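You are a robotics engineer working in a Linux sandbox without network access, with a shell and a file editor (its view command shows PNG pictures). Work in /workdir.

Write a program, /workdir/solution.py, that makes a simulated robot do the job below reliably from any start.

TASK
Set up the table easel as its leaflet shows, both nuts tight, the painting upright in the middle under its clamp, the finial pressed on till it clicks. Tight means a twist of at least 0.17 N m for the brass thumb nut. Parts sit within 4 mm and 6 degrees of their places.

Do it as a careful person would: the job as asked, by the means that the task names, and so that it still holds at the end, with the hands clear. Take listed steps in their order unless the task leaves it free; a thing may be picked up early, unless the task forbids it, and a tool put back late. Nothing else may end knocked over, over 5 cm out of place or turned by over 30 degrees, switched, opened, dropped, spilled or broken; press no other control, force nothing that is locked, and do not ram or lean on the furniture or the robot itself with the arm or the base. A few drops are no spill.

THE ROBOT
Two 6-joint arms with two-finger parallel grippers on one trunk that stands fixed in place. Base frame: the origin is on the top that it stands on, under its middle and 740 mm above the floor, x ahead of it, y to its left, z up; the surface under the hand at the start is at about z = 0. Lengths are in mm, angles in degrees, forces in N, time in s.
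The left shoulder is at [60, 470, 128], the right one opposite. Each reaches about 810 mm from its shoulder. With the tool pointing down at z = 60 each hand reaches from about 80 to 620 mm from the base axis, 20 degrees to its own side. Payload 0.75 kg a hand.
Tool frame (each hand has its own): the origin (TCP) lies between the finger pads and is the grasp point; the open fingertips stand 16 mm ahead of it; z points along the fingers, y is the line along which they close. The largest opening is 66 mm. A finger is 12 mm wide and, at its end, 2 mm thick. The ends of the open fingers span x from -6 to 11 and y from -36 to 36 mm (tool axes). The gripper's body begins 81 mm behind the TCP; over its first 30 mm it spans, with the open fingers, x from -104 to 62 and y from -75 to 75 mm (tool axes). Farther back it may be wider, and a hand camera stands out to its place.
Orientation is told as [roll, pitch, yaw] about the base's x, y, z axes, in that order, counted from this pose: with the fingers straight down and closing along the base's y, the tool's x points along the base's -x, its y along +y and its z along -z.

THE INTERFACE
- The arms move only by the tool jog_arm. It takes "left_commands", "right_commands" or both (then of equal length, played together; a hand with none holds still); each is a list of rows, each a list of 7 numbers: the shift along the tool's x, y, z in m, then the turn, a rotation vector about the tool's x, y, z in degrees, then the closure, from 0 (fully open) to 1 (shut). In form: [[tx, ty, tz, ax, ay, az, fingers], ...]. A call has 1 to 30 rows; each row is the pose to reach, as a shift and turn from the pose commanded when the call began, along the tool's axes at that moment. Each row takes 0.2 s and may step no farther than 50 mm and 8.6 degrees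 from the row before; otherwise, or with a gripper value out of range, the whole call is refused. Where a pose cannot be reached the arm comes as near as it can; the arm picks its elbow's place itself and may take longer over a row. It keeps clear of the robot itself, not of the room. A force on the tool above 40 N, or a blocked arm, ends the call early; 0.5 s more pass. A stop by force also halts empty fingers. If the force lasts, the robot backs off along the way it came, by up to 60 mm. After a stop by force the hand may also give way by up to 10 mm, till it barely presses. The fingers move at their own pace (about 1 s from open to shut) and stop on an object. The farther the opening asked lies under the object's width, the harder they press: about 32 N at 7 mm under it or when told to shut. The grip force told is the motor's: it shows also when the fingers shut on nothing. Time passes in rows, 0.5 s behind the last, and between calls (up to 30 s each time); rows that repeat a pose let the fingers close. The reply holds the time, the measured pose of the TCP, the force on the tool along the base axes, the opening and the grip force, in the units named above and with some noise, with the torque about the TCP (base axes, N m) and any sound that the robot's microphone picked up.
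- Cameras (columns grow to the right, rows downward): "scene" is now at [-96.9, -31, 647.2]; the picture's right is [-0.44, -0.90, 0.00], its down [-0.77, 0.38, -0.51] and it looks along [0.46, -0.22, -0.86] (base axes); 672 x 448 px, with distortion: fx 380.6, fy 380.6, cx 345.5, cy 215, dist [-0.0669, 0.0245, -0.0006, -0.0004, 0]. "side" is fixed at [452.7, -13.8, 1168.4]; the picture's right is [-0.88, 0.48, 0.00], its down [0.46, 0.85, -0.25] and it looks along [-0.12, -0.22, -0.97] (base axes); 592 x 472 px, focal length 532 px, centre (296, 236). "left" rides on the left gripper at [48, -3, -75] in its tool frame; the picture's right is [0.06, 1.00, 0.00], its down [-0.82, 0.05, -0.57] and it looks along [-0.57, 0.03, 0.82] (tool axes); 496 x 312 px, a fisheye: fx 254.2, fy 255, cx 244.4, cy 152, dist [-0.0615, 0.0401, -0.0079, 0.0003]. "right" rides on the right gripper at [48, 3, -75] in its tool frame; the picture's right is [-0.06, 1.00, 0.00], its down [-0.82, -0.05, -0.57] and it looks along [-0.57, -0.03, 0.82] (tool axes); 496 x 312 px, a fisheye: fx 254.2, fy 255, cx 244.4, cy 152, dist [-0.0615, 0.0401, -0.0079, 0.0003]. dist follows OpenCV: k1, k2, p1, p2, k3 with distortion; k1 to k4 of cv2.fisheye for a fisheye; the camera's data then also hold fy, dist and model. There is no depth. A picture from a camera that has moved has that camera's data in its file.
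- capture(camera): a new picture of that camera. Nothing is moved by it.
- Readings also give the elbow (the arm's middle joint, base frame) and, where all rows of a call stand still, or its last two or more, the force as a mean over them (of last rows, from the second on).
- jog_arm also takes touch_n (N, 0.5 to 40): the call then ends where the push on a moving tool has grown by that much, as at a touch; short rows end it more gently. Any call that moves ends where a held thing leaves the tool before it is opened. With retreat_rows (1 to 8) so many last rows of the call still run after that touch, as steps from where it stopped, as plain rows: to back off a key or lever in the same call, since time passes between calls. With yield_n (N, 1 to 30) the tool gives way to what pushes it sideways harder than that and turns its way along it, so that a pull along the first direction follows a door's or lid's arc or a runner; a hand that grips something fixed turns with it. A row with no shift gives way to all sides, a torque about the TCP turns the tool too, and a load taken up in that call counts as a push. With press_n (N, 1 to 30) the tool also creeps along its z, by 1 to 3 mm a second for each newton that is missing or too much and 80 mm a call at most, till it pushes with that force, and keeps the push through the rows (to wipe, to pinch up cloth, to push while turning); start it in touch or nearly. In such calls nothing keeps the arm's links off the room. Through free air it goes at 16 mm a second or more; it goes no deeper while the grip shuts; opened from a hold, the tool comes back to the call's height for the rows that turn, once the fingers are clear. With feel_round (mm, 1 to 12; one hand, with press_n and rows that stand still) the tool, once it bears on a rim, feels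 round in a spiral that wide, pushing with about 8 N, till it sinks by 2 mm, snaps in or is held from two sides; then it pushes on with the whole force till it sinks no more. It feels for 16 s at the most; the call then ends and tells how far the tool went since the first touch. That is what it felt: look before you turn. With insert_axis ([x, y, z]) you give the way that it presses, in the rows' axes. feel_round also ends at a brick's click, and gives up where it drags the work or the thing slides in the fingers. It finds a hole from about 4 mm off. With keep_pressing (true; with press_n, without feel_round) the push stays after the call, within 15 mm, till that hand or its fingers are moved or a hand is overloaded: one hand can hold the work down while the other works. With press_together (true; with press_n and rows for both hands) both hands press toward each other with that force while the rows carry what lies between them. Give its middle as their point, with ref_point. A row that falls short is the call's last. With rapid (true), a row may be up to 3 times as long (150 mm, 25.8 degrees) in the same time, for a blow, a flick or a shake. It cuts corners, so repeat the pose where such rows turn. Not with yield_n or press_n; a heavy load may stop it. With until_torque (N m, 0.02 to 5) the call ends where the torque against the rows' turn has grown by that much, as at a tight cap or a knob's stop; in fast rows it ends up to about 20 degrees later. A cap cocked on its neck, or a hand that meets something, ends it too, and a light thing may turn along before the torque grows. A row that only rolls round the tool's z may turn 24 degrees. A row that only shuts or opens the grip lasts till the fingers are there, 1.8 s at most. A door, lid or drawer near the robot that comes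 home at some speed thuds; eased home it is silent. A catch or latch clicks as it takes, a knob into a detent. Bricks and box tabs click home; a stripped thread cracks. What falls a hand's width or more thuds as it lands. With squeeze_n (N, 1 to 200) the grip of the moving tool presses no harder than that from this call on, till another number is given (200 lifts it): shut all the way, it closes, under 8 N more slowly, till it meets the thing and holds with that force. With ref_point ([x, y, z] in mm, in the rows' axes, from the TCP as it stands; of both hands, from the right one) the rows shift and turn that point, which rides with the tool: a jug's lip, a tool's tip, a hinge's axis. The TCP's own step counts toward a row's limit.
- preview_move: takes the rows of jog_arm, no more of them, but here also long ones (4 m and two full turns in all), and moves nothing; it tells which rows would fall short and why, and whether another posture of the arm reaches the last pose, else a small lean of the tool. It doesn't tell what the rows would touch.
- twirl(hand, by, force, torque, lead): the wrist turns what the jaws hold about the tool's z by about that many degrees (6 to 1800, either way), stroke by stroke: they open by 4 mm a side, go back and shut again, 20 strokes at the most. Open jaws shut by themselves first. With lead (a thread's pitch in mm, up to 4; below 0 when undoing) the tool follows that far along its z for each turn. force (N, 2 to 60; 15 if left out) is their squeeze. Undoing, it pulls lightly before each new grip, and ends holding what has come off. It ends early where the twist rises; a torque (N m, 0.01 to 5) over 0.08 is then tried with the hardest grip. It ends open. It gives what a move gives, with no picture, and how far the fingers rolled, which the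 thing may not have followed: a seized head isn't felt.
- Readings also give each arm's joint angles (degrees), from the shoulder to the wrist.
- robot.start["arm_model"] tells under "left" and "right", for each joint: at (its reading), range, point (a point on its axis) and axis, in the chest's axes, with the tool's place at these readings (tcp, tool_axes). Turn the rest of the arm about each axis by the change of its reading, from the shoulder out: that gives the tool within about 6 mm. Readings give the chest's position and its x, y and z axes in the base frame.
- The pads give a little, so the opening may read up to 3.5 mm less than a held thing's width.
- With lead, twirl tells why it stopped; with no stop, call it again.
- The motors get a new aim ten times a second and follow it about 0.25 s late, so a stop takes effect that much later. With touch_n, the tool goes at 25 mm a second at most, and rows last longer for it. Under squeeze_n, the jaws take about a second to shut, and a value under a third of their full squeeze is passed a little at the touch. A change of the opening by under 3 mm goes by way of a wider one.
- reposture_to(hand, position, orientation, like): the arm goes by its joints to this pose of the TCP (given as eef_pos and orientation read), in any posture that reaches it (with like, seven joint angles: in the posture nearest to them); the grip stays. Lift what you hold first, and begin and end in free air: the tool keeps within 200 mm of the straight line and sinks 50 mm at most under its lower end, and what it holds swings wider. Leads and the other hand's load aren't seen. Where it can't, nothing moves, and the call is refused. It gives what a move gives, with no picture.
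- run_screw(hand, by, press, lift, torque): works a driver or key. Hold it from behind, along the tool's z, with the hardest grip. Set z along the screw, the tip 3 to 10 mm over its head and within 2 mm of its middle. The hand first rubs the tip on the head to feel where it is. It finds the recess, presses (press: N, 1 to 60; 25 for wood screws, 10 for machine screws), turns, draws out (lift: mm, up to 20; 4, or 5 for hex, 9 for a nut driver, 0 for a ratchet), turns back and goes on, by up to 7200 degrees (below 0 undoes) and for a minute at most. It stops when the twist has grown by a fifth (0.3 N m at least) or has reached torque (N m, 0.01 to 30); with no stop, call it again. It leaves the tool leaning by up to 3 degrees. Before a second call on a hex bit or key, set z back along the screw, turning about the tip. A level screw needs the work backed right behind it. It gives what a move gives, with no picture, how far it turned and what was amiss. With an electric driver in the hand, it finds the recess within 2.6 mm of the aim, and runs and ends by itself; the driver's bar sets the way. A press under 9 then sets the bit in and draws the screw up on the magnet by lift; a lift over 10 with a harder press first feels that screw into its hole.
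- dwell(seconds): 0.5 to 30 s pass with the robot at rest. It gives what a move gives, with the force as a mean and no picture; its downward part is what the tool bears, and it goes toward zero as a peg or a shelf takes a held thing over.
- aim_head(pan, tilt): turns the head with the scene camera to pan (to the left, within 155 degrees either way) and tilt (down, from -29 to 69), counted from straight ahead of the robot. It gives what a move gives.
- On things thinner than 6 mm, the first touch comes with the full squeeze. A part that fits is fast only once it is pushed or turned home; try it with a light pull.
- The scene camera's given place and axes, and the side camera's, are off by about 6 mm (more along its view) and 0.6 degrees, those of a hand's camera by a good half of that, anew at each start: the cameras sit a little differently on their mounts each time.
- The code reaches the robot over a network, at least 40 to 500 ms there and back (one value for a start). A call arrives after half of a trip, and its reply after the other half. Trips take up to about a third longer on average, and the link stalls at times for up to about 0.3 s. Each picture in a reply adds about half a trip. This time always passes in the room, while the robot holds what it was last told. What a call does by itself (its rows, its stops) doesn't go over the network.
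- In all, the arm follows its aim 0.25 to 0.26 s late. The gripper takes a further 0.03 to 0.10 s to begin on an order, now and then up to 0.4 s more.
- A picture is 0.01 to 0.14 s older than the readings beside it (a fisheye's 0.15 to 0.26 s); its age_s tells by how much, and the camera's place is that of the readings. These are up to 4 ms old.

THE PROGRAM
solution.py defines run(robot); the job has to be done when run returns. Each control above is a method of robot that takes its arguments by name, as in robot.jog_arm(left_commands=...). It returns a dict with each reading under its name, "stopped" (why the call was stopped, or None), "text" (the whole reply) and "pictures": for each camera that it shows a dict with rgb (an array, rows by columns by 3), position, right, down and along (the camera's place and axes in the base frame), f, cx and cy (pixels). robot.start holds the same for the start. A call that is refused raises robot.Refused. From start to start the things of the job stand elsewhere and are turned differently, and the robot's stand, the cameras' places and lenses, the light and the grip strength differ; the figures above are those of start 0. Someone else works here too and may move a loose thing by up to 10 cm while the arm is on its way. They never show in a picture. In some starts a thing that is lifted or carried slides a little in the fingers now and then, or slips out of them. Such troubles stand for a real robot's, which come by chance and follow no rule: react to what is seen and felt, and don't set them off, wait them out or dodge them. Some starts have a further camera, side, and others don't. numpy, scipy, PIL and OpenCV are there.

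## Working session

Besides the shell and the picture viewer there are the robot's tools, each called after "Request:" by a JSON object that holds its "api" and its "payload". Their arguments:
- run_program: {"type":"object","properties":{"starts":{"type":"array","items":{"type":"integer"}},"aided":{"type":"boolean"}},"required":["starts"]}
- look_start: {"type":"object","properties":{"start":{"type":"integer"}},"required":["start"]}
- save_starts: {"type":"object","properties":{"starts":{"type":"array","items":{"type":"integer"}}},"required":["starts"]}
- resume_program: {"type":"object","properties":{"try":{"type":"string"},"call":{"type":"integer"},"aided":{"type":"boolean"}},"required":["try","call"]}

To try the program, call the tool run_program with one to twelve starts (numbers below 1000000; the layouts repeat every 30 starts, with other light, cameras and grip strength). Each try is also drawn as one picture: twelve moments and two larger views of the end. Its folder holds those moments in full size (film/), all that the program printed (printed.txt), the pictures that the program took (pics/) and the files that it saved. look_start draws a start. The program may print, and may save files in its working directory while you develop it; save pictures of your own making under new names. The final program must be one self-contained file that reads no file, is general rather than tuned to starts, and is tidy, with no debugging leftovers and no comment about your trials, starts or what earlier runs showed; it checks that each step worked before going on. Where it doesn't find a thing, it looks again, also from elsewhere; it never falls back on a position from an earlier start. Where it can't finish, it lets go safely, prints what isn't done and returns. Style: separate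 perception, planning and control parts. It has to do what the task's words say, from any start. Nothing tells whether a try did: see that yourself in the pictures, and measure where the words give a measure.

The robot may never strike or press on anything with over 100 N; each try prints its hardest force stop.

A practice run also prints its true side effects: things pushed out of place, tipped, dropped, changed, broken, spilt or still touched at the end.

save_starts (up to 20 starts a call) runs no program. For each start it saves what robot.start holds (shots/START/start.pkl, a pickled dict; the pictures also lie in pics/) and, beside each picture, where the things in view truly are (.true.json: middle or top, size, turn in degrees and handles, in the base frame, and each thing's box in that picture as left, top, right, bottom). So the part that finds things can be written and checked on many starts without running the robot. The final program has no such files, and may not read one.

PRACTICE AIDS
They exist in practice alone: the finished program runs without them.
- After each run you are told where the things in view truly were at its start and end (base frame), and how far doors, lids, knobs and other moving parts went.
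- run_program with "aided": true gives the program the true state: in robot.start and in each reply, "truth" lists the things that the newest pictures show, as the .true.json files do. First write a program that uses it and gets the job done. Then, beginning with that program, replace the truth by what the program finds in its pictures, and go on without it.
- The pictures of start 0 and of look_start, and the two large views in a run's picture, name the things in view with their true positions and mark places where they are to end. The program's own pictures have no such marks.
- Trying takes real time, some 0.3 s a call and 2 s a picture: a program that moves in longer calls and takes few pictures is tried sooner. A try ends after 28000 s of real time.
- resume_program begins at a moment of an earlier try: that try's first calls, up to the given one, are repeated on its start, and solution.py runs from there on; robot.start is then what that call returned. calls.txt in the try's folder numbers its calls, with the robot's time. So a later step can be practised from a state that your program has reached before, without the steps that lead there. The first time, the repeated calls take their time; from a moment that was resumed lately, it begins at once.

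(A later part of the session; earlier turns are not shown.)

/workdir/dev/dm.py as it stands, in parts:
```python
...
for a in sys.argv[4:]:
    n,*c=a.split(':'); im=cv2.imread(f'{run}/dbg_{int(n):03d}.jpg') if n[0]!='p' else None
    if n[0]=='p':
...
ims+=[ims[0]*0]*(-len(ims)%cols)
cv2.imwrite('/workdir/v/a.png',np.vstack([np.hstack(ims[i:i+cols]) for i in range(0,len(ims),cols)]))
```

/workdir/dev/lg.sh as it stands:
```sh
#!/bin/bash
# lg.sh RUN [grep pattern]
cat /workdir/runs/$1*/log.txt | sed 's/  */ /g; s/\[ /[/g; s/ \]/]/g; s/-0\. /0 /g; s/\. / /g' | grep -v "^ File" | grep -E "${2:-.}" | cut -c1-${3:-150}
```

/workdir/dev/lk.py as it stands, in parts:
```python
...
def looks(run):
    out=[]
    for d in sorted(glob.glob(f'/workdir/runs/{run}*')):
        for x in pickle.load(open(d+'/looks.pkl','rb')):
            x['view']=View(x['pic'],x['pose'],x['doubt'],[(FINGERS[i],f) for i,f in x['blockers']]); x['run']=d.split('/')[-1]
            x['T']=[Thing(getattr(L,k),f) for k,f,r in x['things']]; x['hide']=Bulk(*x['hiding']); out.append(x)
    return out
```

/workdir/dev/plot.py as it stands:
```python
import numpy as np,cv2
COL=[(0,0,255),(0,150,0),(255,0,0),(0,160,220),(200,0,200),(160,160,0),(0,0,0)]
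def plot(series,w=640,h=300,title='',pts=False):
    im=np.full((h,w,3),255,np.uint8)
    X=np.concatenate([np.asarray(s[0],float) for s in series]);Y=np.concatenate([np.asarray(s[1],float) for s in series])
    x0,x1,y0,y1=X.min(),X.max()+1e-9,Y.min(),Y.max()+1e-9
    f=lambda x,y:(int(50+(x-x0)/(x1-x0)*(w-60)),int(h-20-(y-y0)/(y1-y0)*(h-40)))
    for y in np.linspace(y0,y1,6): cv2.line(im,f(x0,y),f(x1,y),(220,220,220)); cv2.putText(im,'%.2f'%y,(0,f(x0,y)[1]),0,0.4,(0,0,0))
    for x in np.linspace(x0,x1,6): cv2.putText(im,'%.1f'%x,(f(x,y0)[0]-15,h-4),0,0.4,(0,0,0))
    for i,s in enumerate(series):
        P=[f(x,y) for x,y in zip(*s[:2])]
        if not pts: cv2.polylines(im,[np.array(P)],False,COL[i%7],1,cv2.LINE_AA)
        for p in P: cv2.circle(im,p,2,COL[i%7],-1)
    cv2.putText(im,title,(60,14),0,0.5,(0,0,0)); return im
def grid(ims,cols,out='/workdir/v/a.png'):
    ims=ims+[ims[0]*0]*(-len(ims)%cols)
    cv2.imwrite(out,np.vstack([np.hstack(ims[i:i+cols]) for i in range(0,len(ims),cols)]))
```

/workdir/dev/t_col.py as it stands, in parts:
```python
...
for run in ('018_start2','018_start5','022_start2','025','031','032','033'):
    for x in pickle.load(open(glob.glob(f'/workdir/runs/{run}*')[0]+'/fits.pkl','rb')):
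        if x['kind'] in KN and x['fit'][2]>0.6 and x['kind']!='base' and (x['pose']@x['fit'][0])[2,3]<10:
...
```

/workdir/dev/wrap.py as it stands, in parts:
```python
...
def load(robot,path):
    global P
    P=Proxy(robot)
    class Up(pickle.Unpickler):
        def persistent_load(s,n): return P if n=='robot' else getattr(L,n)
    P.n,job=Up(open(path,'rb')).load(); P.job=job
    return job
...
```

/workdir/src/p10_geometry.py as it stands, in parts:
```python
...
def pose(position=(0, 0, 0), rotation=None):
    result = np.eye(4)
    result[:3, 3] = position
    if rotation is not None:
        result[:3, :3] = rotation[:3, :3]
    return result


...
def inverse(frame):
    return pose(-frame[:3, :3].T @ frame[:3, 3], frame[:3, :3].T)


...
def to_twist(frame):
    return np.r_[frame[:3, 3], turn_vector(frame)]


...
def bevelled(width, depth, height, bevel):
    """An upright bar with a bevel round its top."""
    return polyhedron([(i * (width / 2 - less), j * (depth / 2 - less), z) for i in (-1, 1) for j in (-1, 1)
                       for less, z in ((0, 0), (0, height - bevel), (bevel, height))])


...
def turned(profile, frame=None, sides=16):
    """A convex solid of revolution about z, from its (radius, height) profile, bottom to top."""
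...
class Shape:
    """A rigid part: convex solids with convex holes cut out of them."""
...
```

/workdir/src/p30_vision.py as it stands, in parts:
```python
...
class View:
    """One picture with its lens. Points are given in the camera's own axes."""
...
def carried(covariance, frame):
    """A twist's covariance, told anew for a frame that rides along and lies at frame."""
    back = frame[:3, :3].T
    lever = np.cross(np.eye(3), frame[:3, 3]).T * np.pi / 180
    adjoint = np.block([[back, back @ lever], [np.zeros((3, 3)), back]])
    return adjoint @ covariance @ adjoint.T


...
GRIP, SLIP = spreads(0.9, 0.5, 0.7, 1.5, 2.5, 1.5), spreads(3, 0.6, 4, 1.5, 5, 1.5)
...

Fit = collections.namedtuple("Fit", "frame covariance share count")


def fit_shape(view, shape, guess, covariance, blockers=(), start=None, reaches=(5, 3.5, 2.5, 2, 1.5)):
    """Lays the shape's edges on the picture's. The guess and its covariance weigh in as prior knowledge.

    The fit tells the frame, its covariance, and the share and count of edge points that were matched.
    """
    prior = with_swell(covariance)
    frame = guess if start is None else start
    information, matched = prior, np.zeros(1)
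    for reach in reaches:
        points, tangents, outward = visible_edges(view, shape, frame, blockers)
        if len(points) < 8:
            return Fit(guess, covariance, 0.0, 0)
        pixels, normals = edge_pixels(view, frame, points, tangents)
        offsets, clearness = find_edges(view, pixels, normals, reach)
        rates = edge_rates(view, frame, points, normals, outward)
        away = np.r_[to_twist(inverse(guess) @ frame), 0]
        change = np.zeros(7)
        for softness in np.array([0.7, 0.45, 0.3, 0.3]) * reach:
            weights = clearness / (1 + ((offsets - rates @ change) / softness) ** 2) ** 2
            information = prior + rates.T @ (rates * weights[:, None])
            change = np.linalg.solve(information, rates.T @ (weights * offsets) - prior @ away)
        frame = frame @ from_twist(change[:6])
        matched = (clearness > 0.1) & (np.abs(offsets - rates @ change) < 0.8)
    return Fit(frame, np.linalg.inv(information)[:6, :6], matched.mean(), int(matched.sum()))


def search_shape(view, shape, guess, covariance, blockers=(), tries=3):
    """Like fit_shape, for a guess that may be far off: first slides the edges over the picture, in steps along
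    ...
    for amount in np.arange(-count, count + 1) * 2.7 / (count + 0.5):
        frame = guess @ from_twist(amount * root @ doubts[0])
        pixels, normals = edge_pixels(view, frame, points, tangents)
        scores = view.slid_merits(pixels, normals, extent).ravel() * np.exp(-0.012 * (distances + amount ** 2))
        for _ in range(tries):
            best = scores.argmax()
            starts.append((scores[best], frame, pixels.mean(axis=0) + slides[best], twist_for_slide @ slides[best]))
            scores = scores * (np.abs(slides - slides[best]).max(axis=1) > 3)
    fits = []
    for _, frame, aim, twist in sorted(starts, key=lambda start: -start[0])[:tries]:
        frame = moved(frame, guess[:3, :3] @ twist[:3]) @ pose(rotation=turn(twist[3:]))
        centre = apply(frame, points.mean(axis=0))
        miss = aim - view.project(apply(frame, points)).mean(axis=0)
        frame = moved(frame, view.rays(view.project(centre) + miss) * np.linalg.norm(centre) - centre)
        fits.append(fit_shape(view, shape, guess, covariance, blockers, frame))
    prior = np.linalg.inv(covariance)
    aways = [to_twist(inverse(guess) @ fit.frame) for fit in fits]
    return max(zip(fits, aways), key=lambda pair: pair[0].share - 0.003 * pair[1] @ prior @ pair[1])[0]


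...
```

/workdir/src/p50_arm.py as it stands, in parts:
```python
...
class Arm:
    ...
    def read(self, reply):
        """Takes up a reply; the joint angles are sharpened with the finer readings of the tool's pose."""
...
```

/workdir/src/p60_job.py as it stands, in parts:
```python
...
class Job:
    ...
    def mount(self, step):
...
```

```bash
cd /workdir && cat > dev/dx.py <<'EOF'
import pickle,cv2,sys,glob,numpy as np
# dx.py cols scale RUN:n[:x,y,w,h] ...   (pN = plain picture)
cols=int(sys.argv[1]); k=float(sys.argv[2]); ims=[]
for a in sys.argv[3:]:
    r,n,*c=a.split(':'); run=glob.glob(f'/workdir/runs/{r}*')[0]
    if n[0]=='p':
        pic=next(f['pic'] for f in pickle.load(open(run+'/fits.pkl','rb'))+pickle.load(open(run+'/looks.pkl','rb')) if f['n']==int(n[1:])); im=np.asarray(pic['rgb'])[:,:,::-1]
        im=cv2.resize(im[::-1,::-1] if pic.get('model')=='fisheye' else im,None,fx=2,fy=2,interpolation=cv2.INTER_CUBIC)
    elif n[0]=='f': im=cv2.imread(f'{run}/film.png') if n=='f' else cv2.imread(sorted(glob.glob(f'{run}/film/*'))[int(n[1:])])
    else: im=cv2.imread(f'{run}/dbg_{int(n):03d}.jpg')
    if c: x,y,w,h=map(int,c[0].split(',')); im=im[y:y+h,x:x+w]
    im=cv2.resize(im,None,fx=k,fy=k,interpolation=cv2.INTER_CUBIC if k>1 else cv2.INTER_AREA) if not ims else cv2.resize(im,ims[0].shape[1::-1],interpolation=cv2.INTER_CUBIC if im.shape[0]<ims[0].shape[0] else cv2.INTER_AREA)
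    cv2.putText(im,r[-3:]+':'+n,(5,18),0,0.6,(0,0,255),2); ims.append(im)
ims+=[ims[0]*0]*(-len(ims)%cols)
cv2.imwrite('/workdir/v/a.png',np.vstack([np.hstack(ims[i:i+cols]) for i in range(0,len(ims),cols)]))
EOF
python3 dev/dx.py 2 0.7 035_start101:311 035_start102:442 035_start112:117 035_start107:581
```

```text
(no output)
```

View /workdir/v/a.png

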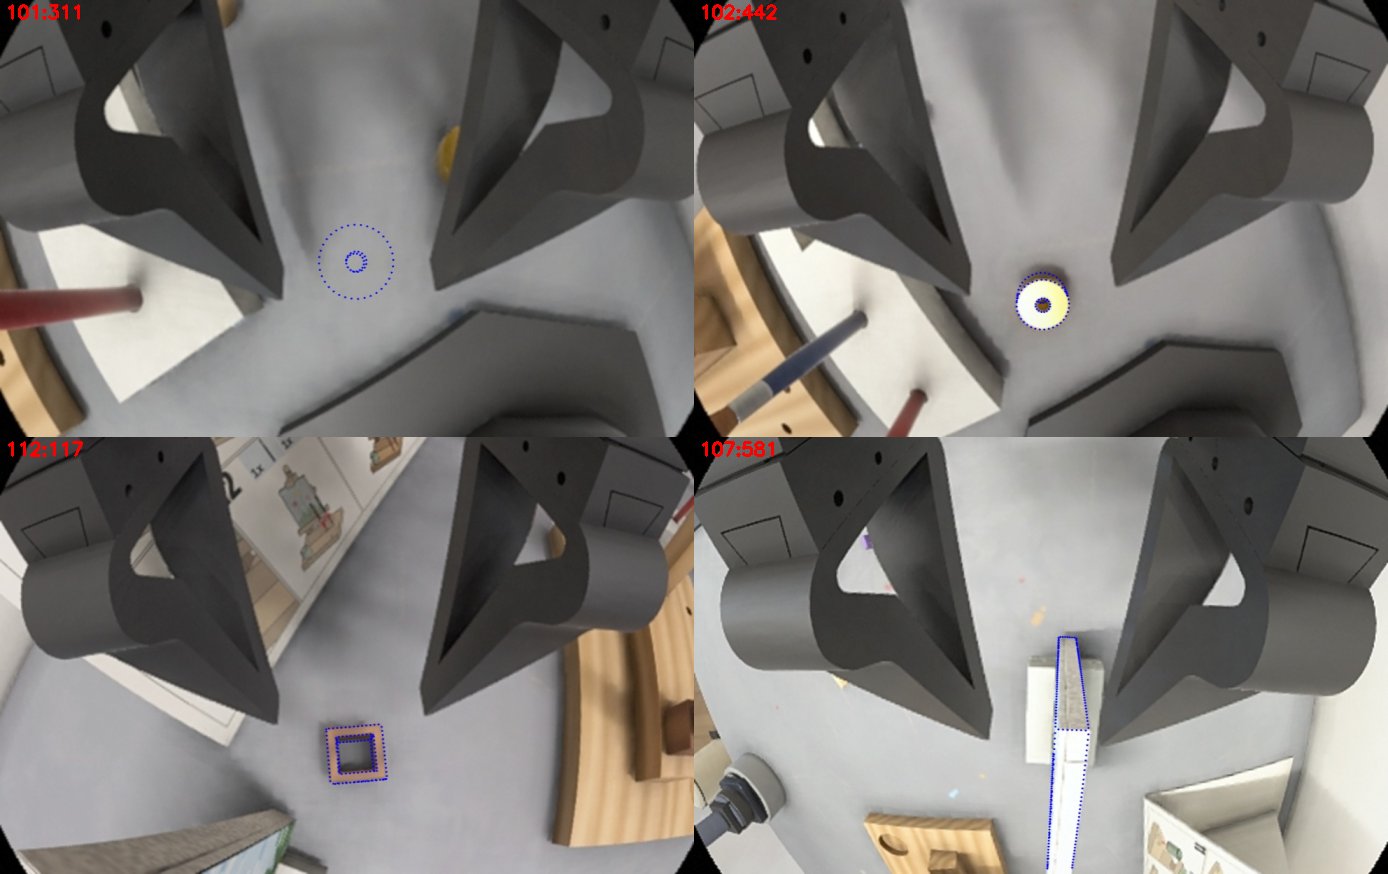

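```bash
cd /workdir && dev/lg.sh 035_start100 . 110 | sed -n '/STEP 0/,$p' | head -40;  dev/lg.sh 035_start106 'collar|SLIP|push' 110 | awk -F'[[ ]' '$2>125 && $2<170'; python3 dev/dx.py 3 0.55 035_start100:41:250,0,500,624 035_start100:47:250,0,500,624 035_start100:53:250,0,500,624
```

```text
[29 88s] STEP 0 left post
[29 88s] work [237.1 -360.4 6.2] right cost 3.14 tilt 40.0 w 16 
[31 93s] fit post 0.79/84 [0.4 1.8 -0.1 -0.1 0 1.1]
[31 93s] confirm post True colour 0.76 [239 -361.] -83
[34 95s] fit post 0.88/66 [0.1 -0.1 0 0 0 -0.7]
[34 95s] confirm post True colour 0.56 [239 -361.] -84
[37 101s] picked 14.8 q [56 -4 125 -24 91 -33.]
[41 111s] fit post 0.85/71 [14.4 1.6 -1.8 0.6 -6.5 0.4]
[41 111s] fit base 0.75/138 [0 0 0.1 0 0 -0.]
[42 114s] brought; release 0.0 q [57 13 85 -21 69 -119.]
[45 118s] push -4.0 -> [3.2 -0.1 -0.4] F [2 -1 2.]
[46 119s] push 4.0 -> [-0.1 -1.3 3.1] F [-2 -3 -2.]
[47 119s] fit post 0.82/97 [-17.1 -1.6 -1.4 -0.7 7.9 -0.2]
[47 119s] fit base 0.89/191 [0.3 -0.3 0.2 0 -0.1 -0.1]
[51 126s] push -4.0 -> [0.4 -0.1 -6.2] F [0 -1 -1.]
[52 127s] push -6.5 -> [0.3 0.5 -7.] F [2 3 -0.]
[53 127s] fit post 0.81/59 [18.5 1.4 -1.1 0.7 -8 0.1]
[53 127s] SLIPPED [15.9 1 -2.6 0.4 -6.9 0.2]
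[54 130s] push 6.93 -> [3.6 -0.8 10.8] F [0 -2 2.]
[56 132s] fit post 0.75/62 [-8.3 0.4 0.7 0.3 2.8 0.1]
[57 134s] push 2.25 -> [-0.1 1.8 10.] F [1 3 6.]
[58 135s] push 13.05 -> [-1.5 0.2 10.2] F [-2 -2 -4.]
[59 135s] fit post 0.85/67 [7 0.4 1 0.1 -2.6 -0.3]
[60 138s] push 1.97 -> [4.8 0.1 10.] F [1 -2 5.]
[62 139s] fit post 0.78/71 [-8.4 0.2 0.3 0.2 3.1 0.3]
[63 142s] push 1.06 -> [0.9 2.4 9.2] F [1 2 3.]
[64 143s] push 12.18 -> [-1.4 1.1 9.1] F [-3 -3 -5.]
[65 143s] fit post 0.79/67 [8.1 0 1.2 -0.1 -3 0.1]
[66 145s] push 1.14 -> [4.8 0.4 9.2] F [1 -1 7.]
[67 147s] push 12.22 -> [-0.4 -0.9 9.5] F [0 0 -3.]
[68 147s] fit post 0.69/61 [-9.5 0.2 0.5 0.2 3.6 -0.2]
[69 149s] push -0.11 -> [-0.1 1.5 8.3] F [0 1 1.]
[70 149s] fit post 0.78/61 [10.1 -0.7 0.9 -0.6 -3.9 0.2]
[70 149s] Traceback (most recent call last):
 log('STEP',i,STEPS[i].name); job.mount(STEPS[i]); save(job,i+1)
 ~~~~~~~~~^^^^^^^^^^
 self.lower(arm, step, line, release)
 ~~~~~~~~~~^^^^^^^^^^^^^^^^^^^^^^^^^^
 raise Setback("the part has slid in the fingers instead of going in")
lib.Setback: the part has slid in the fingers instead of going in
[134 279s] fit collar 0.70/108 [2.1 0.3 -2 0 -6.8 -0.2]
[141 291s] push -4.0 -> [0.9 -1.2 -3.6] F [0 -2 -0.]
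[142 293s] push -6.5 -> [-0.9 -0.3 -6.5] F [0 -2 -0.]
[143 293s] fit collar 0.63/92 [2.4 0.3 4.6 -0.1 -6.1 0.2]
[143 293s] SLIPPED [3.9 0.5 3.7 -0.2 -12.8 0.]
[144 296s] push 4.0 -> [0.1 -1 4.3] F [-1 -2 -4.]
[145 296s] fit collar 0.64/103 [-2.6 0 -1.6 0.5 6.1 -0.2]
[148 302s] push -4.0 -> [0.5 -1 -3.2] F [1 1 1.]
[149 304s] push -6.5 -> [0.3 -0.3 -5.7] F [2 0 2.]
[150 304s] fit collar 0.69/95 [0 -0.2 -0.7 -0.3 0 0.]
[151 306s] push 89.27 -> [2.3 1.2 94.2] F [4 2 8.]
[153 307s] fit collar 0.72/97 [-0.2 0.4 -1 1 0.3 -0.3]
[154 310s] push 89.4 -> [1.4 0.5 93.3] F [1 0 3.]
[156 311s] fit collar 0.67/94 [0 -0.3 -0.7 -0.2 0.2 0.1]
[157 313s] push 87.39 -> [1.6 0 90.5] F [2 0 2.]
[158 315s] push 78.39 -> [1.8 0.7 83.8] F [1 -1 3.]
[160 317s] fit collar 0.63/79 [-1.2 -0.2 -1.3 0.2 2.7 -0.1]
[160 317s] SLIPPED [-4 -0.1 -2.5 1.1 8.6 -0.4]
[165 324s] fit collar 0.98/42 [0.2 0 -0.9 0 -0.5 0.2]
[169 334s] fit collar 0.89/83 [0.4 0.1 0.5 -0.6 1.6 -0.1]
```

```bash
cd /workdir && python3 dev/dx.py 4 1.0 035_start100:41:340,60,320,500 035_start100:47:340,60,320,500 035_start100:p47:340,60,320,500 035_start100:34:340,60,320,500 035_start106:134:340,60,320,500 035_start106:143:340,60,320,500 035_start106:p143:340,60,320,500 035_start106:150:340,60,320,500
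```

```text
(no output)
```

View /workdir/v/a.png

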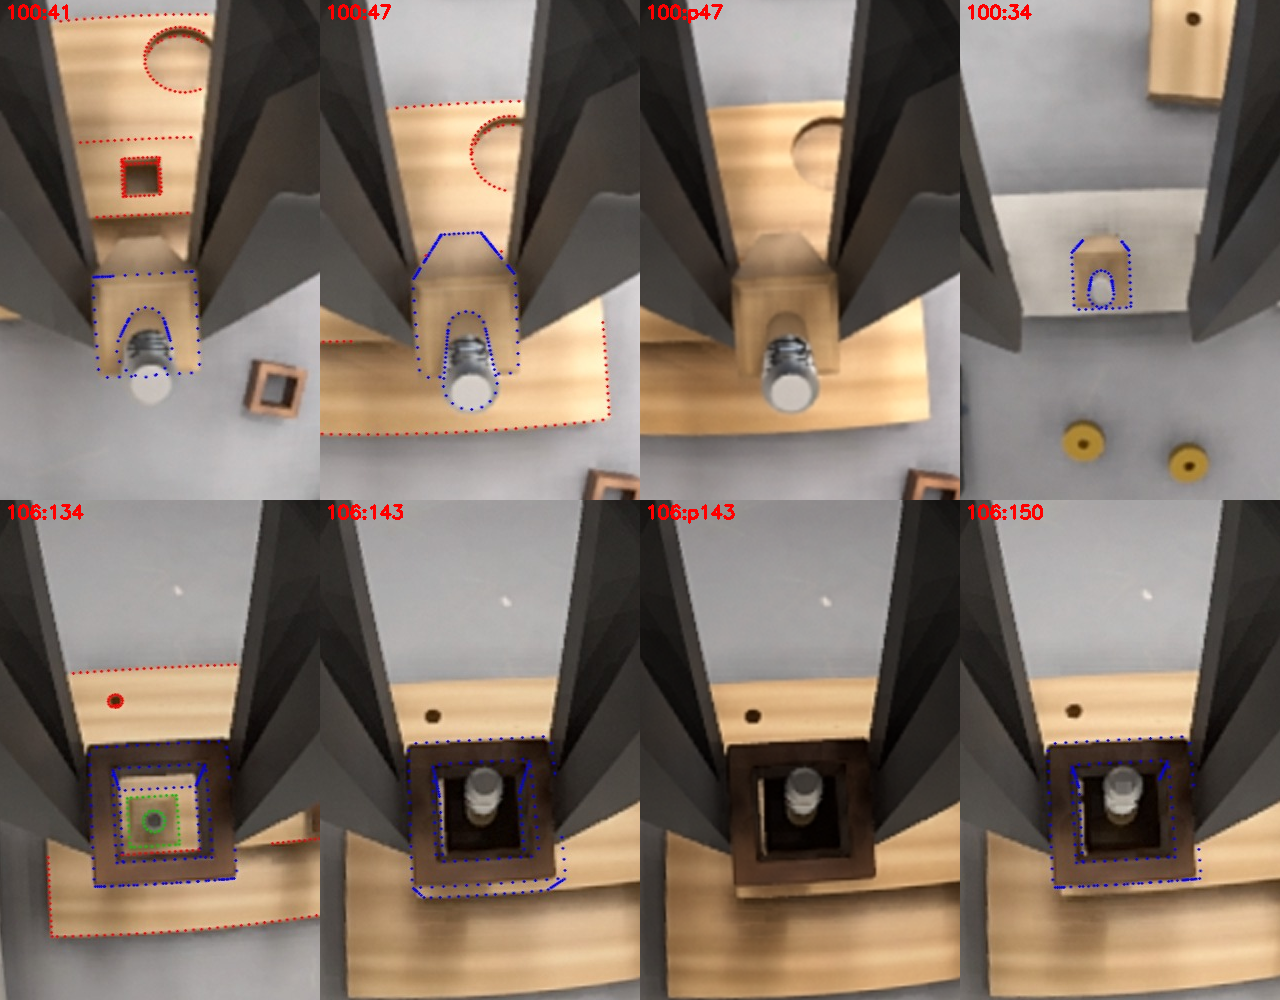

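```bash
cd /workdir && python3 - <<'EOF'
p='src/p30_vision.py'; s=open(p).read()
s=s.replace('''Fit = collections.namedtuple("Fit", "frame covariance share count")
''','''
class Fit(collections.namedtuple("Fit", "frame covariance share count")):
    """A frame with its covariance, and the share and count of the edge points that were matched there."""

    @property
    def evidence(self):
        """How many more points were matched than a wrong fit may match by chance."""
        return self.count * (1 - 0.5 / max(self.share, 0.1))
''')
s=s.replace('''    """Lays the shape's edges on the picture's. The guess and its covariance weigh in as prior knowledge.

    The fit tells the frame, its covariance, and the share and count of edge points that were matched.
    """
''','''    """Lays the shape's edges on the picture's. The guess and its covariance weigh in as prior knowledge."""
''')
s=s.replace("    fits = []\n    for _, frame, aim, twist","    fits = [fit_shape(view, shape, guess, covariance, blockers, reaches=(3, 2.5, 2, 1.5))]\n    for _, frame, aim, twist")
s=s.replace("key=lambda pair: pair[0].share - 0.003 * pair[1] @ prior @ pair[1])[0]","key=lambda pair: pair[0].evidence - 0.3 * pair[1] @ prior @ pair[1])[0]")
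open(p,'w').write(s)
EOF
cat dev/rf.py | head -30; cat > dev/t_held.py <<'EOF'
import sys,glob,pickle; sys.path.insert(0,'/workdir/dev')
from lib import *; import lib as L
K={k.name:k for k in vars(L).values() if isinstance(k,Kind)}
def blk(f): return [(FINGERS[a] if isinstance(a,int) else K[a].shape,b) for a,b in f['blockers']]
for d in sorted(glob.glob('/workdir/runs/'+sys.argv[1]+'*')):
    F=pickle.load(open(d+'/fits.pkl','rb')); taken=None; last=None; out=[]; tot=0
    for f in F:
        if f['kind'] in('fingers','base'): continue
        c=f['cov']; r=f['guess']
        held=abs(np.linalg.eigvalsh(c[3:,3:]).max()-25)<1e-3 and abs(np.linalg.eigvalsh(c[3:,3:]).min()-2.25)<1e-3
        if not held:
            if abs(c[5,5]-4)<.2 and abs(c[3,3])<.2: taken=None
            continue
        if taken is None or last!=f['kind']: taken=r; last=f['kind']
        v=View(f['pic']); k=K[f['kind']]; mount=NOMINAL_MOUNT['right']; ap=pose(-PINCH)@mount@taken
        a=search_shape(v,k.shape,taken,carried(GRIP,ap),blk(f),2); b=search_shape(v,k.shape,taken,carried(SLIP,ap),blk(f),5); tot+=1
        t=lambda x:to_twist(pose(-PINCH)@mount@x.frame@inverse(ap))
        if b.evidence>a.evidence+3 and np.abs(t(a)-t(b)).max()>1.5: out.append('  %d %s firm %.2f/%d ev %.0f %s slip %.2f/%d ev %.0f %s'%(f['n'],f['kind'],a.share,a.count,a.evidence,t(a)[[0,2,4]].round(1),b.share,b.count,b.evidence,t(b)[[0,2,4]].round(1)))
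    print(d[-3:],tot); 
    for o in [o for o in out if 'rail' not in o][:6]+[o for o in out if 'rail' in o][:2]: print(o)
EOF
time python3 dev/t_held.py 035
```

```text
import sys; sys.path.insert(0,'/workdir/dev')
from lib import *
import lib as L, glob
KN={k.name:k for k in vars(L).values() if isinstance(k,Kind)}
def obs_from(run,kind,ns=None,cov=None):
    out=[]
    for f in pickle.load(open(glob.glob(f'/workdir/runs/{run}*')[0]+'/fits.pkl','rb')):
        if f['kind']==kind and (ns is None or f['n'] in ns):
            bl=[(FINGERS[a] if isinstance(a,int) else KN[a].shape,b) for a,b in f['blockers']]
            out.append(dict(view=View(f['pic'],f['pose']),frame=f['fit'][0],guess=f['guess'],cov=f['cov'] if cov is None else cov,blockers=bl,n=f['n']))
    return out
100 9
  41 post firm 0.71/84 ev 25 [-0.8  0.   0. ] slip 0.79/95 ev 35 [-1.8  1.9 -0.1]
  59 post firm 0.72/81 ev 24 [-0.9 -0.1 -0.2] slip 0.77/85 ev 30 [-1.8  1.7 -0.3]
  62 post firm 0.65/60 ev 13 [-1.1  0.1  3.8] slip 0.75/64 ev 22 [-1.9  1.6  3.7]
  65 post firm 0.69/79 ev 22 [-1.  -0.1 -0.7] slip 0.77/86 ev 30 [-2.   1.7 -1.1]
  68 post firm 0.67/63 ev 16 [-1.  -0.   3.2] slip 0.73/69 ev 22 [-2.2  1.9  2.8]
  70 post firm 0.67/82 ev 21 [-0.8 -0.  -1. ] slip 0.75/89 ev 30 [-1.7  1.6 -1.2]
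101 27
102 48
  357 nut firm 0.67/44 ev 11 [-0.5 -0.  -0.3] slip 0.75/48 ev 16 [-1.3  1.3 -2.1]
  362 nut firm 0.71/46 ev 14 [-0.5 -0.1 -0.3] slip 0.80/51 ev 19 [-1.2  1.1 -2.2]
  369 nut firm 0.72/47 ev 14 [-0.5 -0.1 -0.3] slip 0.78/49 ev 18 [-1.2  1.1 -2.1]
  375 nut firm 0.76/51 ev 18 [-0.4 -0.1 -1. ] slip 0.84/54 ev 22 [-1.3  1.4 -4. ]
  250 head rail firm 0.42/77 ev -14 [-0.5  0.3  8.2] slip 0.89/169 ev 74 [-1.  -0.7 14.1]
  254 head rail firm 0.41/75 ev -16 [ 0.3  0.2 -0.5] slip 0.87/167 ev 71 [-1.2 -0.7 15.6]
103 9
104 37
  303 nut firm 0.73/51 ev 16 [-0.1  0.1  0.2] slip 0.83/54 ev 22 [-1.   1.8 -2.5]
  309 nut firm 0.66/46 ev 11 [ 0.1  0.  -0.7] slip 0.88/59 ev 25 [-1.  2. -5.]
  243 head rail firm 0.46/85 ev -6 [ 0.3  0.1 -1.4] slip 0.82/155 ev 61 [  1.7  -0.7 -10. ]
  248 head rail firm 0.53/93 ev 6 [ 0.1 -0.   2. ] slip 0.80/151 ev 57 [  1.7  -0.7 -10. ]
105 50
  50 post firm 0.74/102 ev 33 [-0.8 -0.3 -0. ] slip 0.78/107 ev 38 [-2.3  2.1  0.2]
  225 head rail firm 0.41/73 ev -16 [ 0.  -0.1  1.5] slip 0.79/142 ev 52 [  1.4  -0.1 -11.4]
  230 head rail firm 0.44/77 ev -11 [ 0.2 -0.  -0.5] slip 0.75/134 ev 44 [  1.3   0.3 -14.1]
106 27
  40 post firm 0.82/131 ev 51 [ 0.5  0.6 -0.1] slip 0.87/135 ev 57 [-0.8  2.1  0.4]
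  72 post firm 0.85/126 ev 52 [ 0.4  0.5 -0.7] slip 0.88/128 ev 56 [-0.6  2.  -0. ]
  143 collar firm 0.61/82 ev 14 [-0.6 -0.1  0.4] slip 0.62/95 ev 19 [ 0.3 -1.   6.7]
  145 collar firm 0.61/86 ev 15 [-0.6 -0.   0.7] slip 0.63/88 ev 18 [-0.8 -0.1 -2.4]
  150 collar firm 0.58/75 ev 10 [-0.7 -0.1 -0.7] slip 0.64/89 ev 20 [ 0.4 -1.1  6.8]
  153 collar firm 0.59/79 ev 13 [-0.8 -0.  -1.7] slip 0.70/96 ev 27 [ 0.2 -0.8  6.6]
107 59
  67 post firm 0.71/87 ev 25 [-0.3  0.1 -0.2] slip 0.79/99 ev 36 [-1.3  1.6  0. ]
  226 head rail firm 0.53/97 ev 6 [ 1.   0.2 -3.3] slip 0.86/166 ev 70 [  0.5  -0.4 -10.1]
  228 head rail firm 0.57/105 ev 13 [ 1.1  0.1 -3.3] slip 0.88/168 ev 72 [  0.5  -0.4 -10.1]
108 42
  47 post firm 0.72/102 ev 32 [-0.3 -0.   0.4] slip 0.76/112 ev 38 [-1.2  1.9  0.5]
110 12
111 48
  67 post firm 0.78/122 ev 44 [-0.6  0.2 -0.5] slip 0.86/133 ev 55 [-1.8  2.   0. ]
  72 post firm 0.82/120 ev 47 [-0.6  0.1 -0.6] slip 0.87/127 ev 54 [-1.6  1.7  0. ]
  142 collar firm 0.82/71 ev 28 [0.1 0.3 1. ] slip 0.88/77 ev 33 [ 0.1  1.6 -1.2]
  335 nut firm 0.71/42 ev 12 [-0.1  0.3  2.1] slip 0.84/51 ev 20 [-1.8  3.  -1.2]
  341 nut firm 0.75/44 ev 15 [-0.1  0.2  2.1] slip 0.82/49 ev 19 [-1.2  2.   0.6]
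  234 head rail firm 0.50/91 ev -0 [-0.4  0.   6.7] slip 0.88/165 ev 72 [-0.7 -1.  12. ]
  238 head rail firm 0.46/83 ev -8 [-0.5 -0.1  5.5] slip 0.86/162 ev 68 [-0.8 -1.2 14.1]
112 9
  44 post firm 0.68/102 ev 27 [ 0.   0.2 -0.3] slip 0.72/109 ev 33 [-1.2  1.9  0.2]
  47 post firm 0.72/100 ev 30 [-0.   0.2 -0.5] slip 0.76/102 ev 35 [-1.2  2.1  1.3]
  63 post firm 0.77/120 ev 42 [-0.2  0.2 -0.3] slip 0.82/126 ev 49 [-1.7  1.9  0.2]
real	2m30.593s
user	2m30.412s
sys	0m1.805s
```

```bash
cd /workdir && cat > dev/t_dim.py <<'EOF'
import sys,glob,pickle; sys.path.insert(0,'/workdir/dev')
from lib import *; import lib as L
K={k.name:k for k in vars(L).values() if isinstance(k,Kind)}
def blk(f): return [(FINGERS[a] if isinstance(a,int) else K[a].shape,b) for a,b in f['blockers']]
def firsts(kind,run='035'):
    out=[]
    for d in sorted(glob.glob('/workdir/runs/'+run+'*')):
        fresh=False
        for f in pickle.load(open(d+'/fits.pkl','rb')):
            if f['kind']!=kind: continue
            c=f['cov']; held=abs(np.linalg.eigvalsh(c[3:,3:]).max()-25)<1e-3 and abs(np.linalg.eigvalsh(c[3:,3:]).min()-2.25)<1e-3
            if not held and abs(c[3,3])<.2: fresh=True
            if held and fresh: fresh=False; out.append((View(f['pic']),f['guess'],blk(f)))
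    return out
def score(shape,obs):
    r=[];ts=[]
    for v,g,b in obs:
        mount=NOMINAL_MOUNT['right']; ap=pose(-PINCH)@mount@g
        a=fit_shape(v,shape,g,carried(GRIP,ap),b); r.append(a.share); ts.append(to_twist(pose(-PINCH)@mount@a.frame@inverse(ap))[[0,2,4]])
    return '%.3f %s'%(np.mean(r),np.mean(ts,axis=0).round(2))
if __name__=='__main__':
    obs=firsts('post'); print(len(obs))
    for w,t,m,top in [(16,5.8,5.8,155),(16,6.4,5.8,155),(16,6.4,5.5,155),(16,6.0,5.5,155),(16,6.0,5.2,155),(16,6.4,5.2,155),(15.7,6.0,5.5,155),(16,6.0,5.5,154),(16,6.0,5.8,154),(16,6.0,5.8,153),(15.7,6,5.8,154)]:
        print(w,t,m,top,score(Shape([bevelled(w,w,129,1.3),rod(t,(129,143)),turned([(m/2,143),(m/2,top-1),(m/2-.9,top)])]),obs))
    print('old',score(POST.shape,obs))
    obs=firsts('nut'); print(len(obs))
    for d,h,z in [(23.5,6.4,14),(23,6.4,14),(22.6,6.4,14),(23,6,14),(23,7,14),(23.5,6.4,13),(24,6.4,14)]: print(d,h,z,score(Shape([rod(d,(0,z))],[rod(h,(0,z))]),obs))
EOF
python3 dev/t_dim.py; grep -h picked runs/035*/log.txt | awk '{print $4}' | sort -n | awk '{printf "%s ",$1}'
```

```text
23
16 5.8 5.8 155 0.801 [-0.25  0.13 -0.04]
16 6.4 5.8 155 0.797 [-0.34  0.06  0.07]
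16 6.4 5.5 155 0.739 [-0.36 -0.03  0.09]
16 6.0 5.5 155 0.772 [-0.34  0.03  0.04]
16 6.0 5.2 155 0.718 [-0.37 -0.03  0.06]
16 6.4 5.2 155 0.724 [-0.38 -0.11  0.12]
15.7 6.0 5.5 155 0.822 [-0.16 -0.02  0.04]
16 6.0 5.5 154 0.756 [-0.59 -0.07  0.17]
16 6.0 5.8 154 0.781 [-0.61 -0.06  0.18]
16 6.0 5.8 153 0.779 [-0.48  0.04  0.11]
15.7 6 5.8 154 0.807 [-0.34 -0.17  0.15]
old 0.799 [-0.25  0.12 -0.03]
9
23.5 6.4 14 0.726 [-0.15  0.14  0.4 ]
23 6.4 14 0.752 [-0.02 -0.04 -0.57]
22.6 6.4 14 0.732 [ 0.1  -0.16 -1.5 ]
23 6 14 0.719 [-0.03 -0.08 -0.99]
23 7 14 0.719 [-0.11  0.14  0.15]
23.5 6.4 13 0.787 [-0.5  -0.07 -0.24]
24 6.4 14 0.664 [-0.2   0.2   1.47]
10.9 14.4 14.5 14.6 14.6 14.7 14.7 14.8 14.8 14.8 14.8 14.8 14.9 14.9 14.9 14.9 15.0 15.0 15.0 15.0 15.0 15.1 15.1 15.2 22.2 22.2 22.5 22.6 22.7 22.7 22.8 23.1 23.2 24.4 24.5 24.6 24.6 24.7 24.8 24.8 24.8 24.8 24.8 24.9 24.9 25.0 25.0 25.0 25.0 25.1 25.1 25.1 25.1 25.6 25.7 25.7 25.8 25.9 26.0 26.0 26.0 48.9 49.0 49.0 49.1 49.1 49.1 49.1 49.5 
```

```bash
cd /workdir && cat > /tmp/t.py <<'EOF'
import sys; sys.path.insert(0,'/workdir/dev')
from t_dim import *
obs=firsts('post')
for w,bev,t,m,top in [(15.7,1.3,5.8,5.8,155),(15.7,1.3,6.1,5.7,155),(15.7,1.0,6.1,5.7,155),(15.7,1.6,6.1,5.7,155),(15.5,1.3,6.1,5.7,155),(15.7,1.3,6.1,5.7,156),(15.7,1.3,6.0,6.0,155)]:
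    print(w,bev,t,m,top,score(Shape([bevelled(w,w,129,bev),rod(t,(129,143)),turned([(m/2,143),(m/2,top-1),(m/2-.9,top)])]),obs))
for w,m in [(15.7,5.8),(15.7,6.0),(15.5,5.8)]: print(w,m,score(Shape([bevelled(w,w,129,1.3),turned([(m/2,129),(m/2,154),(m/2-.9,155)])]),obs))
obs=firsts('nut')
for d,h,z in [(23.2,6.4,14),(23.2,6.4,13.5),(23.2,6.4,13),(23.5,6.4,12.5),(23.2,6.8,13.5)]: print(d,h,z,score(Shape([rod(d,(0,z))],[rod(h,(0,z))]),obs))
obs=firsts('collar')
for d,h in [(26,17.5),(25.7,17.5),(26,17.2),(25.7,17.2),(26,17.8)]: print(d,h,score(Shape([bar(d,d,(0,22))],[bar(h,h,(0,22))]),obs))
EOF
python3 /tmp/t.py
```

```text
15.7 1.3 5.8 5.8 155 0.856 [-0.11  0.05 -0.  ]
15.7 1.3 6.1 5.7 155 0.837 [-0.13  0.    0.04]
15.7 1.0 6.1 5.7 155 0.824 [-0.13  0.02  0.09]
15.7 1.6 6.1 5.7 155 0.838 [-0.2   0.02  0.04]
15.5 1.3 6.1 5.7 155 0.830 [ 0.01 -0.03  0.14]
15.7 1.3 6.1 5.7 156 0.776 [ 0.06  0.19 -0.11]
15.7 1.3 6.0 6.0 155 0.852 [-0.09  0.03  0.07]
15.7 5.8 0.852 [-0.1   0.05  0.  ]
15.7 6.0 0.849 [-0.08  0.03  0.07]
15.5 5.8 0.846 [ 0.02 -0.02  0.07]
23.2 6.4 14 0.746 [-0.08  0.03 -0.12]
23.2 6.4 13.5 0.768 [-0.24 -0.08 -0.52]
23.2 6.4 13 0.793 [-0.38 -0.2  -0.83]
23.5 6.4 12.5 0.847 [-0.66 -0.18 -0.6 ]
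23.2 6.8 13.5 0.744 [-0.31  0.07  0.1 ]
26 17.5 0.786 [-0.4   0.37 -0.16]
25.7 17.5 0.793 [-0.25  0.15 -0.34]
26 17.2 0.796 [-0.3   0.18 -0.23]
25.7 17.2 0.800 [-0.15 -0.04 -0.4 ]
26 17.8 0.756 [-0.47  0.5  -0.07]
```

```bash
cd /workdir && python3 - <<'EOF'
import json,glob
f=sorted(glob.glob('shots/3/pics/*scene*.true.json'))[0]
d=json.load(open(f)); d=d if isinstance(d,list) else d.get('things',d)
for t in d: print(t.get('name'),t.get('size'))
EOF
cat > /tmp/t.py <<'EOF'
import sys; sys.path.insert(0,'/workdir/dev')
from t_dim import *
obs=firsts('nut')
for d,h,z in [(23.5,6.4,12),(23.8,6.4,12),(24,6.4,12),(23.8,6.4,11.5),(23.5,6.0,12.5),(23.8,6.4,12.5)]: print(d,h,z,score(Shape([rod(d,(0,z))],[rod(h,(0,z))]),obs))
EOF
python3 /tmp/t.py;  python3 dev/dx.py 3 2.0 035_start104:p303:400,280,200,200 035_start102:p442:400,340,200,200 035_start111:p335:400,280,200,200
```

```text
easel base [224.0, 165.0, 55.0]
easel post [16.0, 16.0, 155.0]
square collar [26.0, 26.0, 22.0]
easel post [16.0, 16.0, 155.0]
square collar [26.0, 26.0, 22.0]
canvas ledge [160.0, 50.0, 16.0]
head rail [136.0, 27.0, 14.0]
easel mast [22.0, 12.0, 200.0]
tulip painting [130.0, 14.0, 150.0]
canvas clamp [40.0, 49.0, 20.0]
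water dipper [40.0, 40.0, 38.0]
short round brush [8.0, 8.0, 128.0]
short round brush [8.0, 8.0, 128.0]
brass thumb nut [24.0, 24.0, 14.0]
brass thumb nut [24.0, 24.0, 14.0]
wooden finial [22.0, 22.0, 21.0]
23.5 6.4 12 0.871 [-0.79 -0.32 -0.73]
23.8 6.4 12 0.877 [-0.93 -0.17 -0.32]
24 6.4 12 0.868 [-0.99 -0.1   0.01]
23.8 6.4 11.5 0.884 [-1.03 -0.34 -0.22]
23.5 6.0 12.5 0.821 [-0.68 -0.22 -0.84]
23.8 6.4 12.5 0.817 [-0.77 -0.05 -0.06]
```

View /workdir/v/a.png

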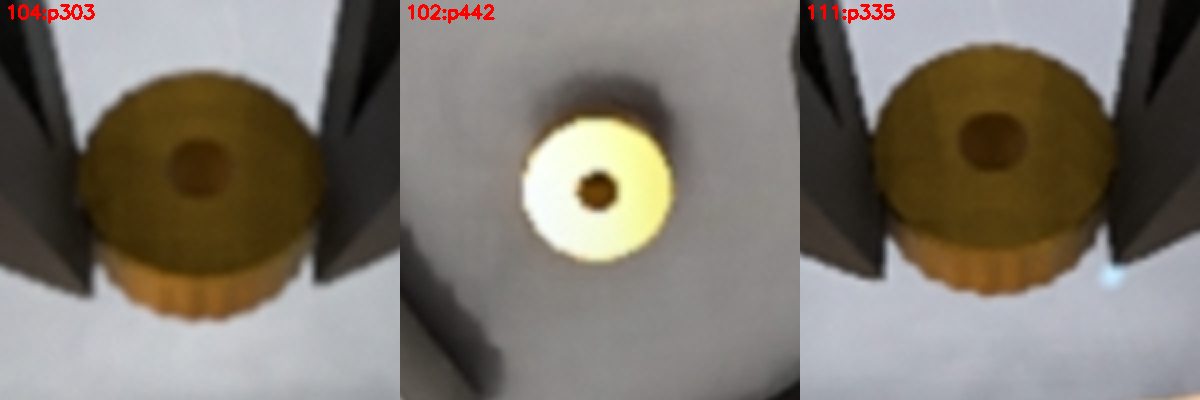

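```bash
cd /workdir && cat > /tmp/t.py <<'EOF'
import sys; sys.path.insert(0,'/workdir/dev')
from t_dim import *
obs=firsts('nut')
for d,h,z in [(23.5,6.4,2),(23.5,6.4,3),(23.5,6.4,4),(23.2,6.4,3),(23.8,6.4,3),(23.5,6.1,3),(23.5,6.1,5)]: print(d,h,z,score(Shape([rod(d,(z,14)),rod(12,(0,z))],[rod(h,(0,14))]),obs))
EOF
python3 /tmp/t.py; ls runs/035_start107/; dev/lg.sh 035_start107 'fit nut' | tail -3
```

```text
23.5 6.4 2 0.817 [-0.21  0.22  0.06]
23.5 6.4 3 0.875 [-0.17  0.16  0.33]
23.5 6.4 4 0.845 [-0.05  0.04  0.96]
23.2 6.4 3 0.852 [-0.06  0.    0.06]
23.8 6.4 3 0.869 [-0.26  0.27  0.73]
23.5 6.1 3 0.863 [-0.15  0.06  0.25]
23.5 6.1 5 0.724 [-0.04 -0.    1.01]
calls.txt
ck_0.pkl
ck_1.pkl
ck_2.pkl
ck_3.pkl
ck_4.pkl
ck_5.pkl
ck_6.pkl
ck_7.pkl
ck_8.pkl
ck_9.pkl
dbg_006.jpg
dbg_008.jpg
dbg_010.jpg
dbg_012.jpg
dbg_014.jpg
dbg_016.jpg
dbg_018.jpg
dbg_020.jpg
dbg_023.jpg
dbg_025.jpg
dbg_027.jpg
dbg_029.jpg
dbg_031.jpg
dbg_034.jpg
dbg_041.jpg
dbg_047.jpg
dbg_051.jpg
dbg_055.jpg
dbg_057.jpg
dbg_060.jpg
dbg_067.jpg
dbg_072.jpg
dbg_076.jpg
dbg_078.jpg
dbg_082.jpg
dbg_084.jpg
dbg_087.jpg
dbg_094.jpg
dbg_103.jpg
dbg_107.jpg
dbg_116.jpg
dbg_120.jpg
dbg_123.jpg
dbg_126.jpg
dbg_134.jpg
dbg_142.jpg
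dbg_152.jpg
dbg_156.jpg
dbg_158.jpg
dbg_161.jpg
dbg_170.jpg
dbg_178.jpg
dbg_183.jpg
dbg_187.jpg
dbg_192.jpg
dbg_196.jpg
dbg_198.jpg
dbg_201.jpg
dbg_208.jpg
dbg_215.jpg
dbg_217.jpg
dbg_226.jpg
dbg_228.jpg
dbg_232.jpg
dbg_234.jpg
dbg_239.jpg
dbg_244.jpg
dbg_250.jpg
dbg_255.jpg
dbg_259.jpg
dbg_264.jpg
dbg_266.jpg
dbg_270.jpg
dbg_274.jpg
dbg_277.jpg
dbg_281.jpg
dbg_283.jpg
dbg_286.jpg
dbg_293.jpg
dbg_299.jpg
dbg_307.jpg
dbg_315.jpg
dbg_321.jpg
dbg_327.jpg
dbg_331.jpg
dbg_335.jpg
dbg_341.jpg
dbg_345.jpg
dbg_349.jpg
dbg_355.jpg
dbg_361.jpg
dbg_367.jpg
dbg_373.jpg
dbg_379.jpg
dbg_385.jpg
dbg_399.jpg
dbg_401.jpg
dbg_404.jpg
dbg_412.jpg
dbg_419.jpg
dbg_422.jpg
dbg_429.jpg
dbg_434.jpg
dbg_438.jpg
dbg_446.jpg
dbg_452.jpg
dbg_459.jpg
dbg_465.jpg
dbg_473.jpg
dbg_479.jpg
dbg_492.jpg
dbg_494.jpg
dbg_497.jpg
dbg_504.jpg
dbg_511.jpg
dbg_518.jpg
dbg_523.jpg
dbg_527.jpg
dbg_534.jpg
dbg_538.jpg
dbg_547.jpg
dbg_560.jpg
dbg_562.jpg
dbg_566.jpg
dbg_569.jpg
dbg_571.jpg
dbg_573.jpg
dbg_575.jpg
dbg_577.jpg
dbg_579.jpg
dbg_581.jpg
film
film.png
fits.pkl
jogs.pkl
log.txt
looks.pkl
pics
printed.txt
solution.py
[473 806s] fit nut 0.62/51 [-0.1 0.9 0.3 0 -0.1 0.]
[479 816s] fit nut 0.59/48 [0.5 0.7 0.1 -0.1 0.3 0.]
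[492 834s] fit nut 0.65/53 [-0.1 0.8 0.8 -0.2 -0.4 0.]
```

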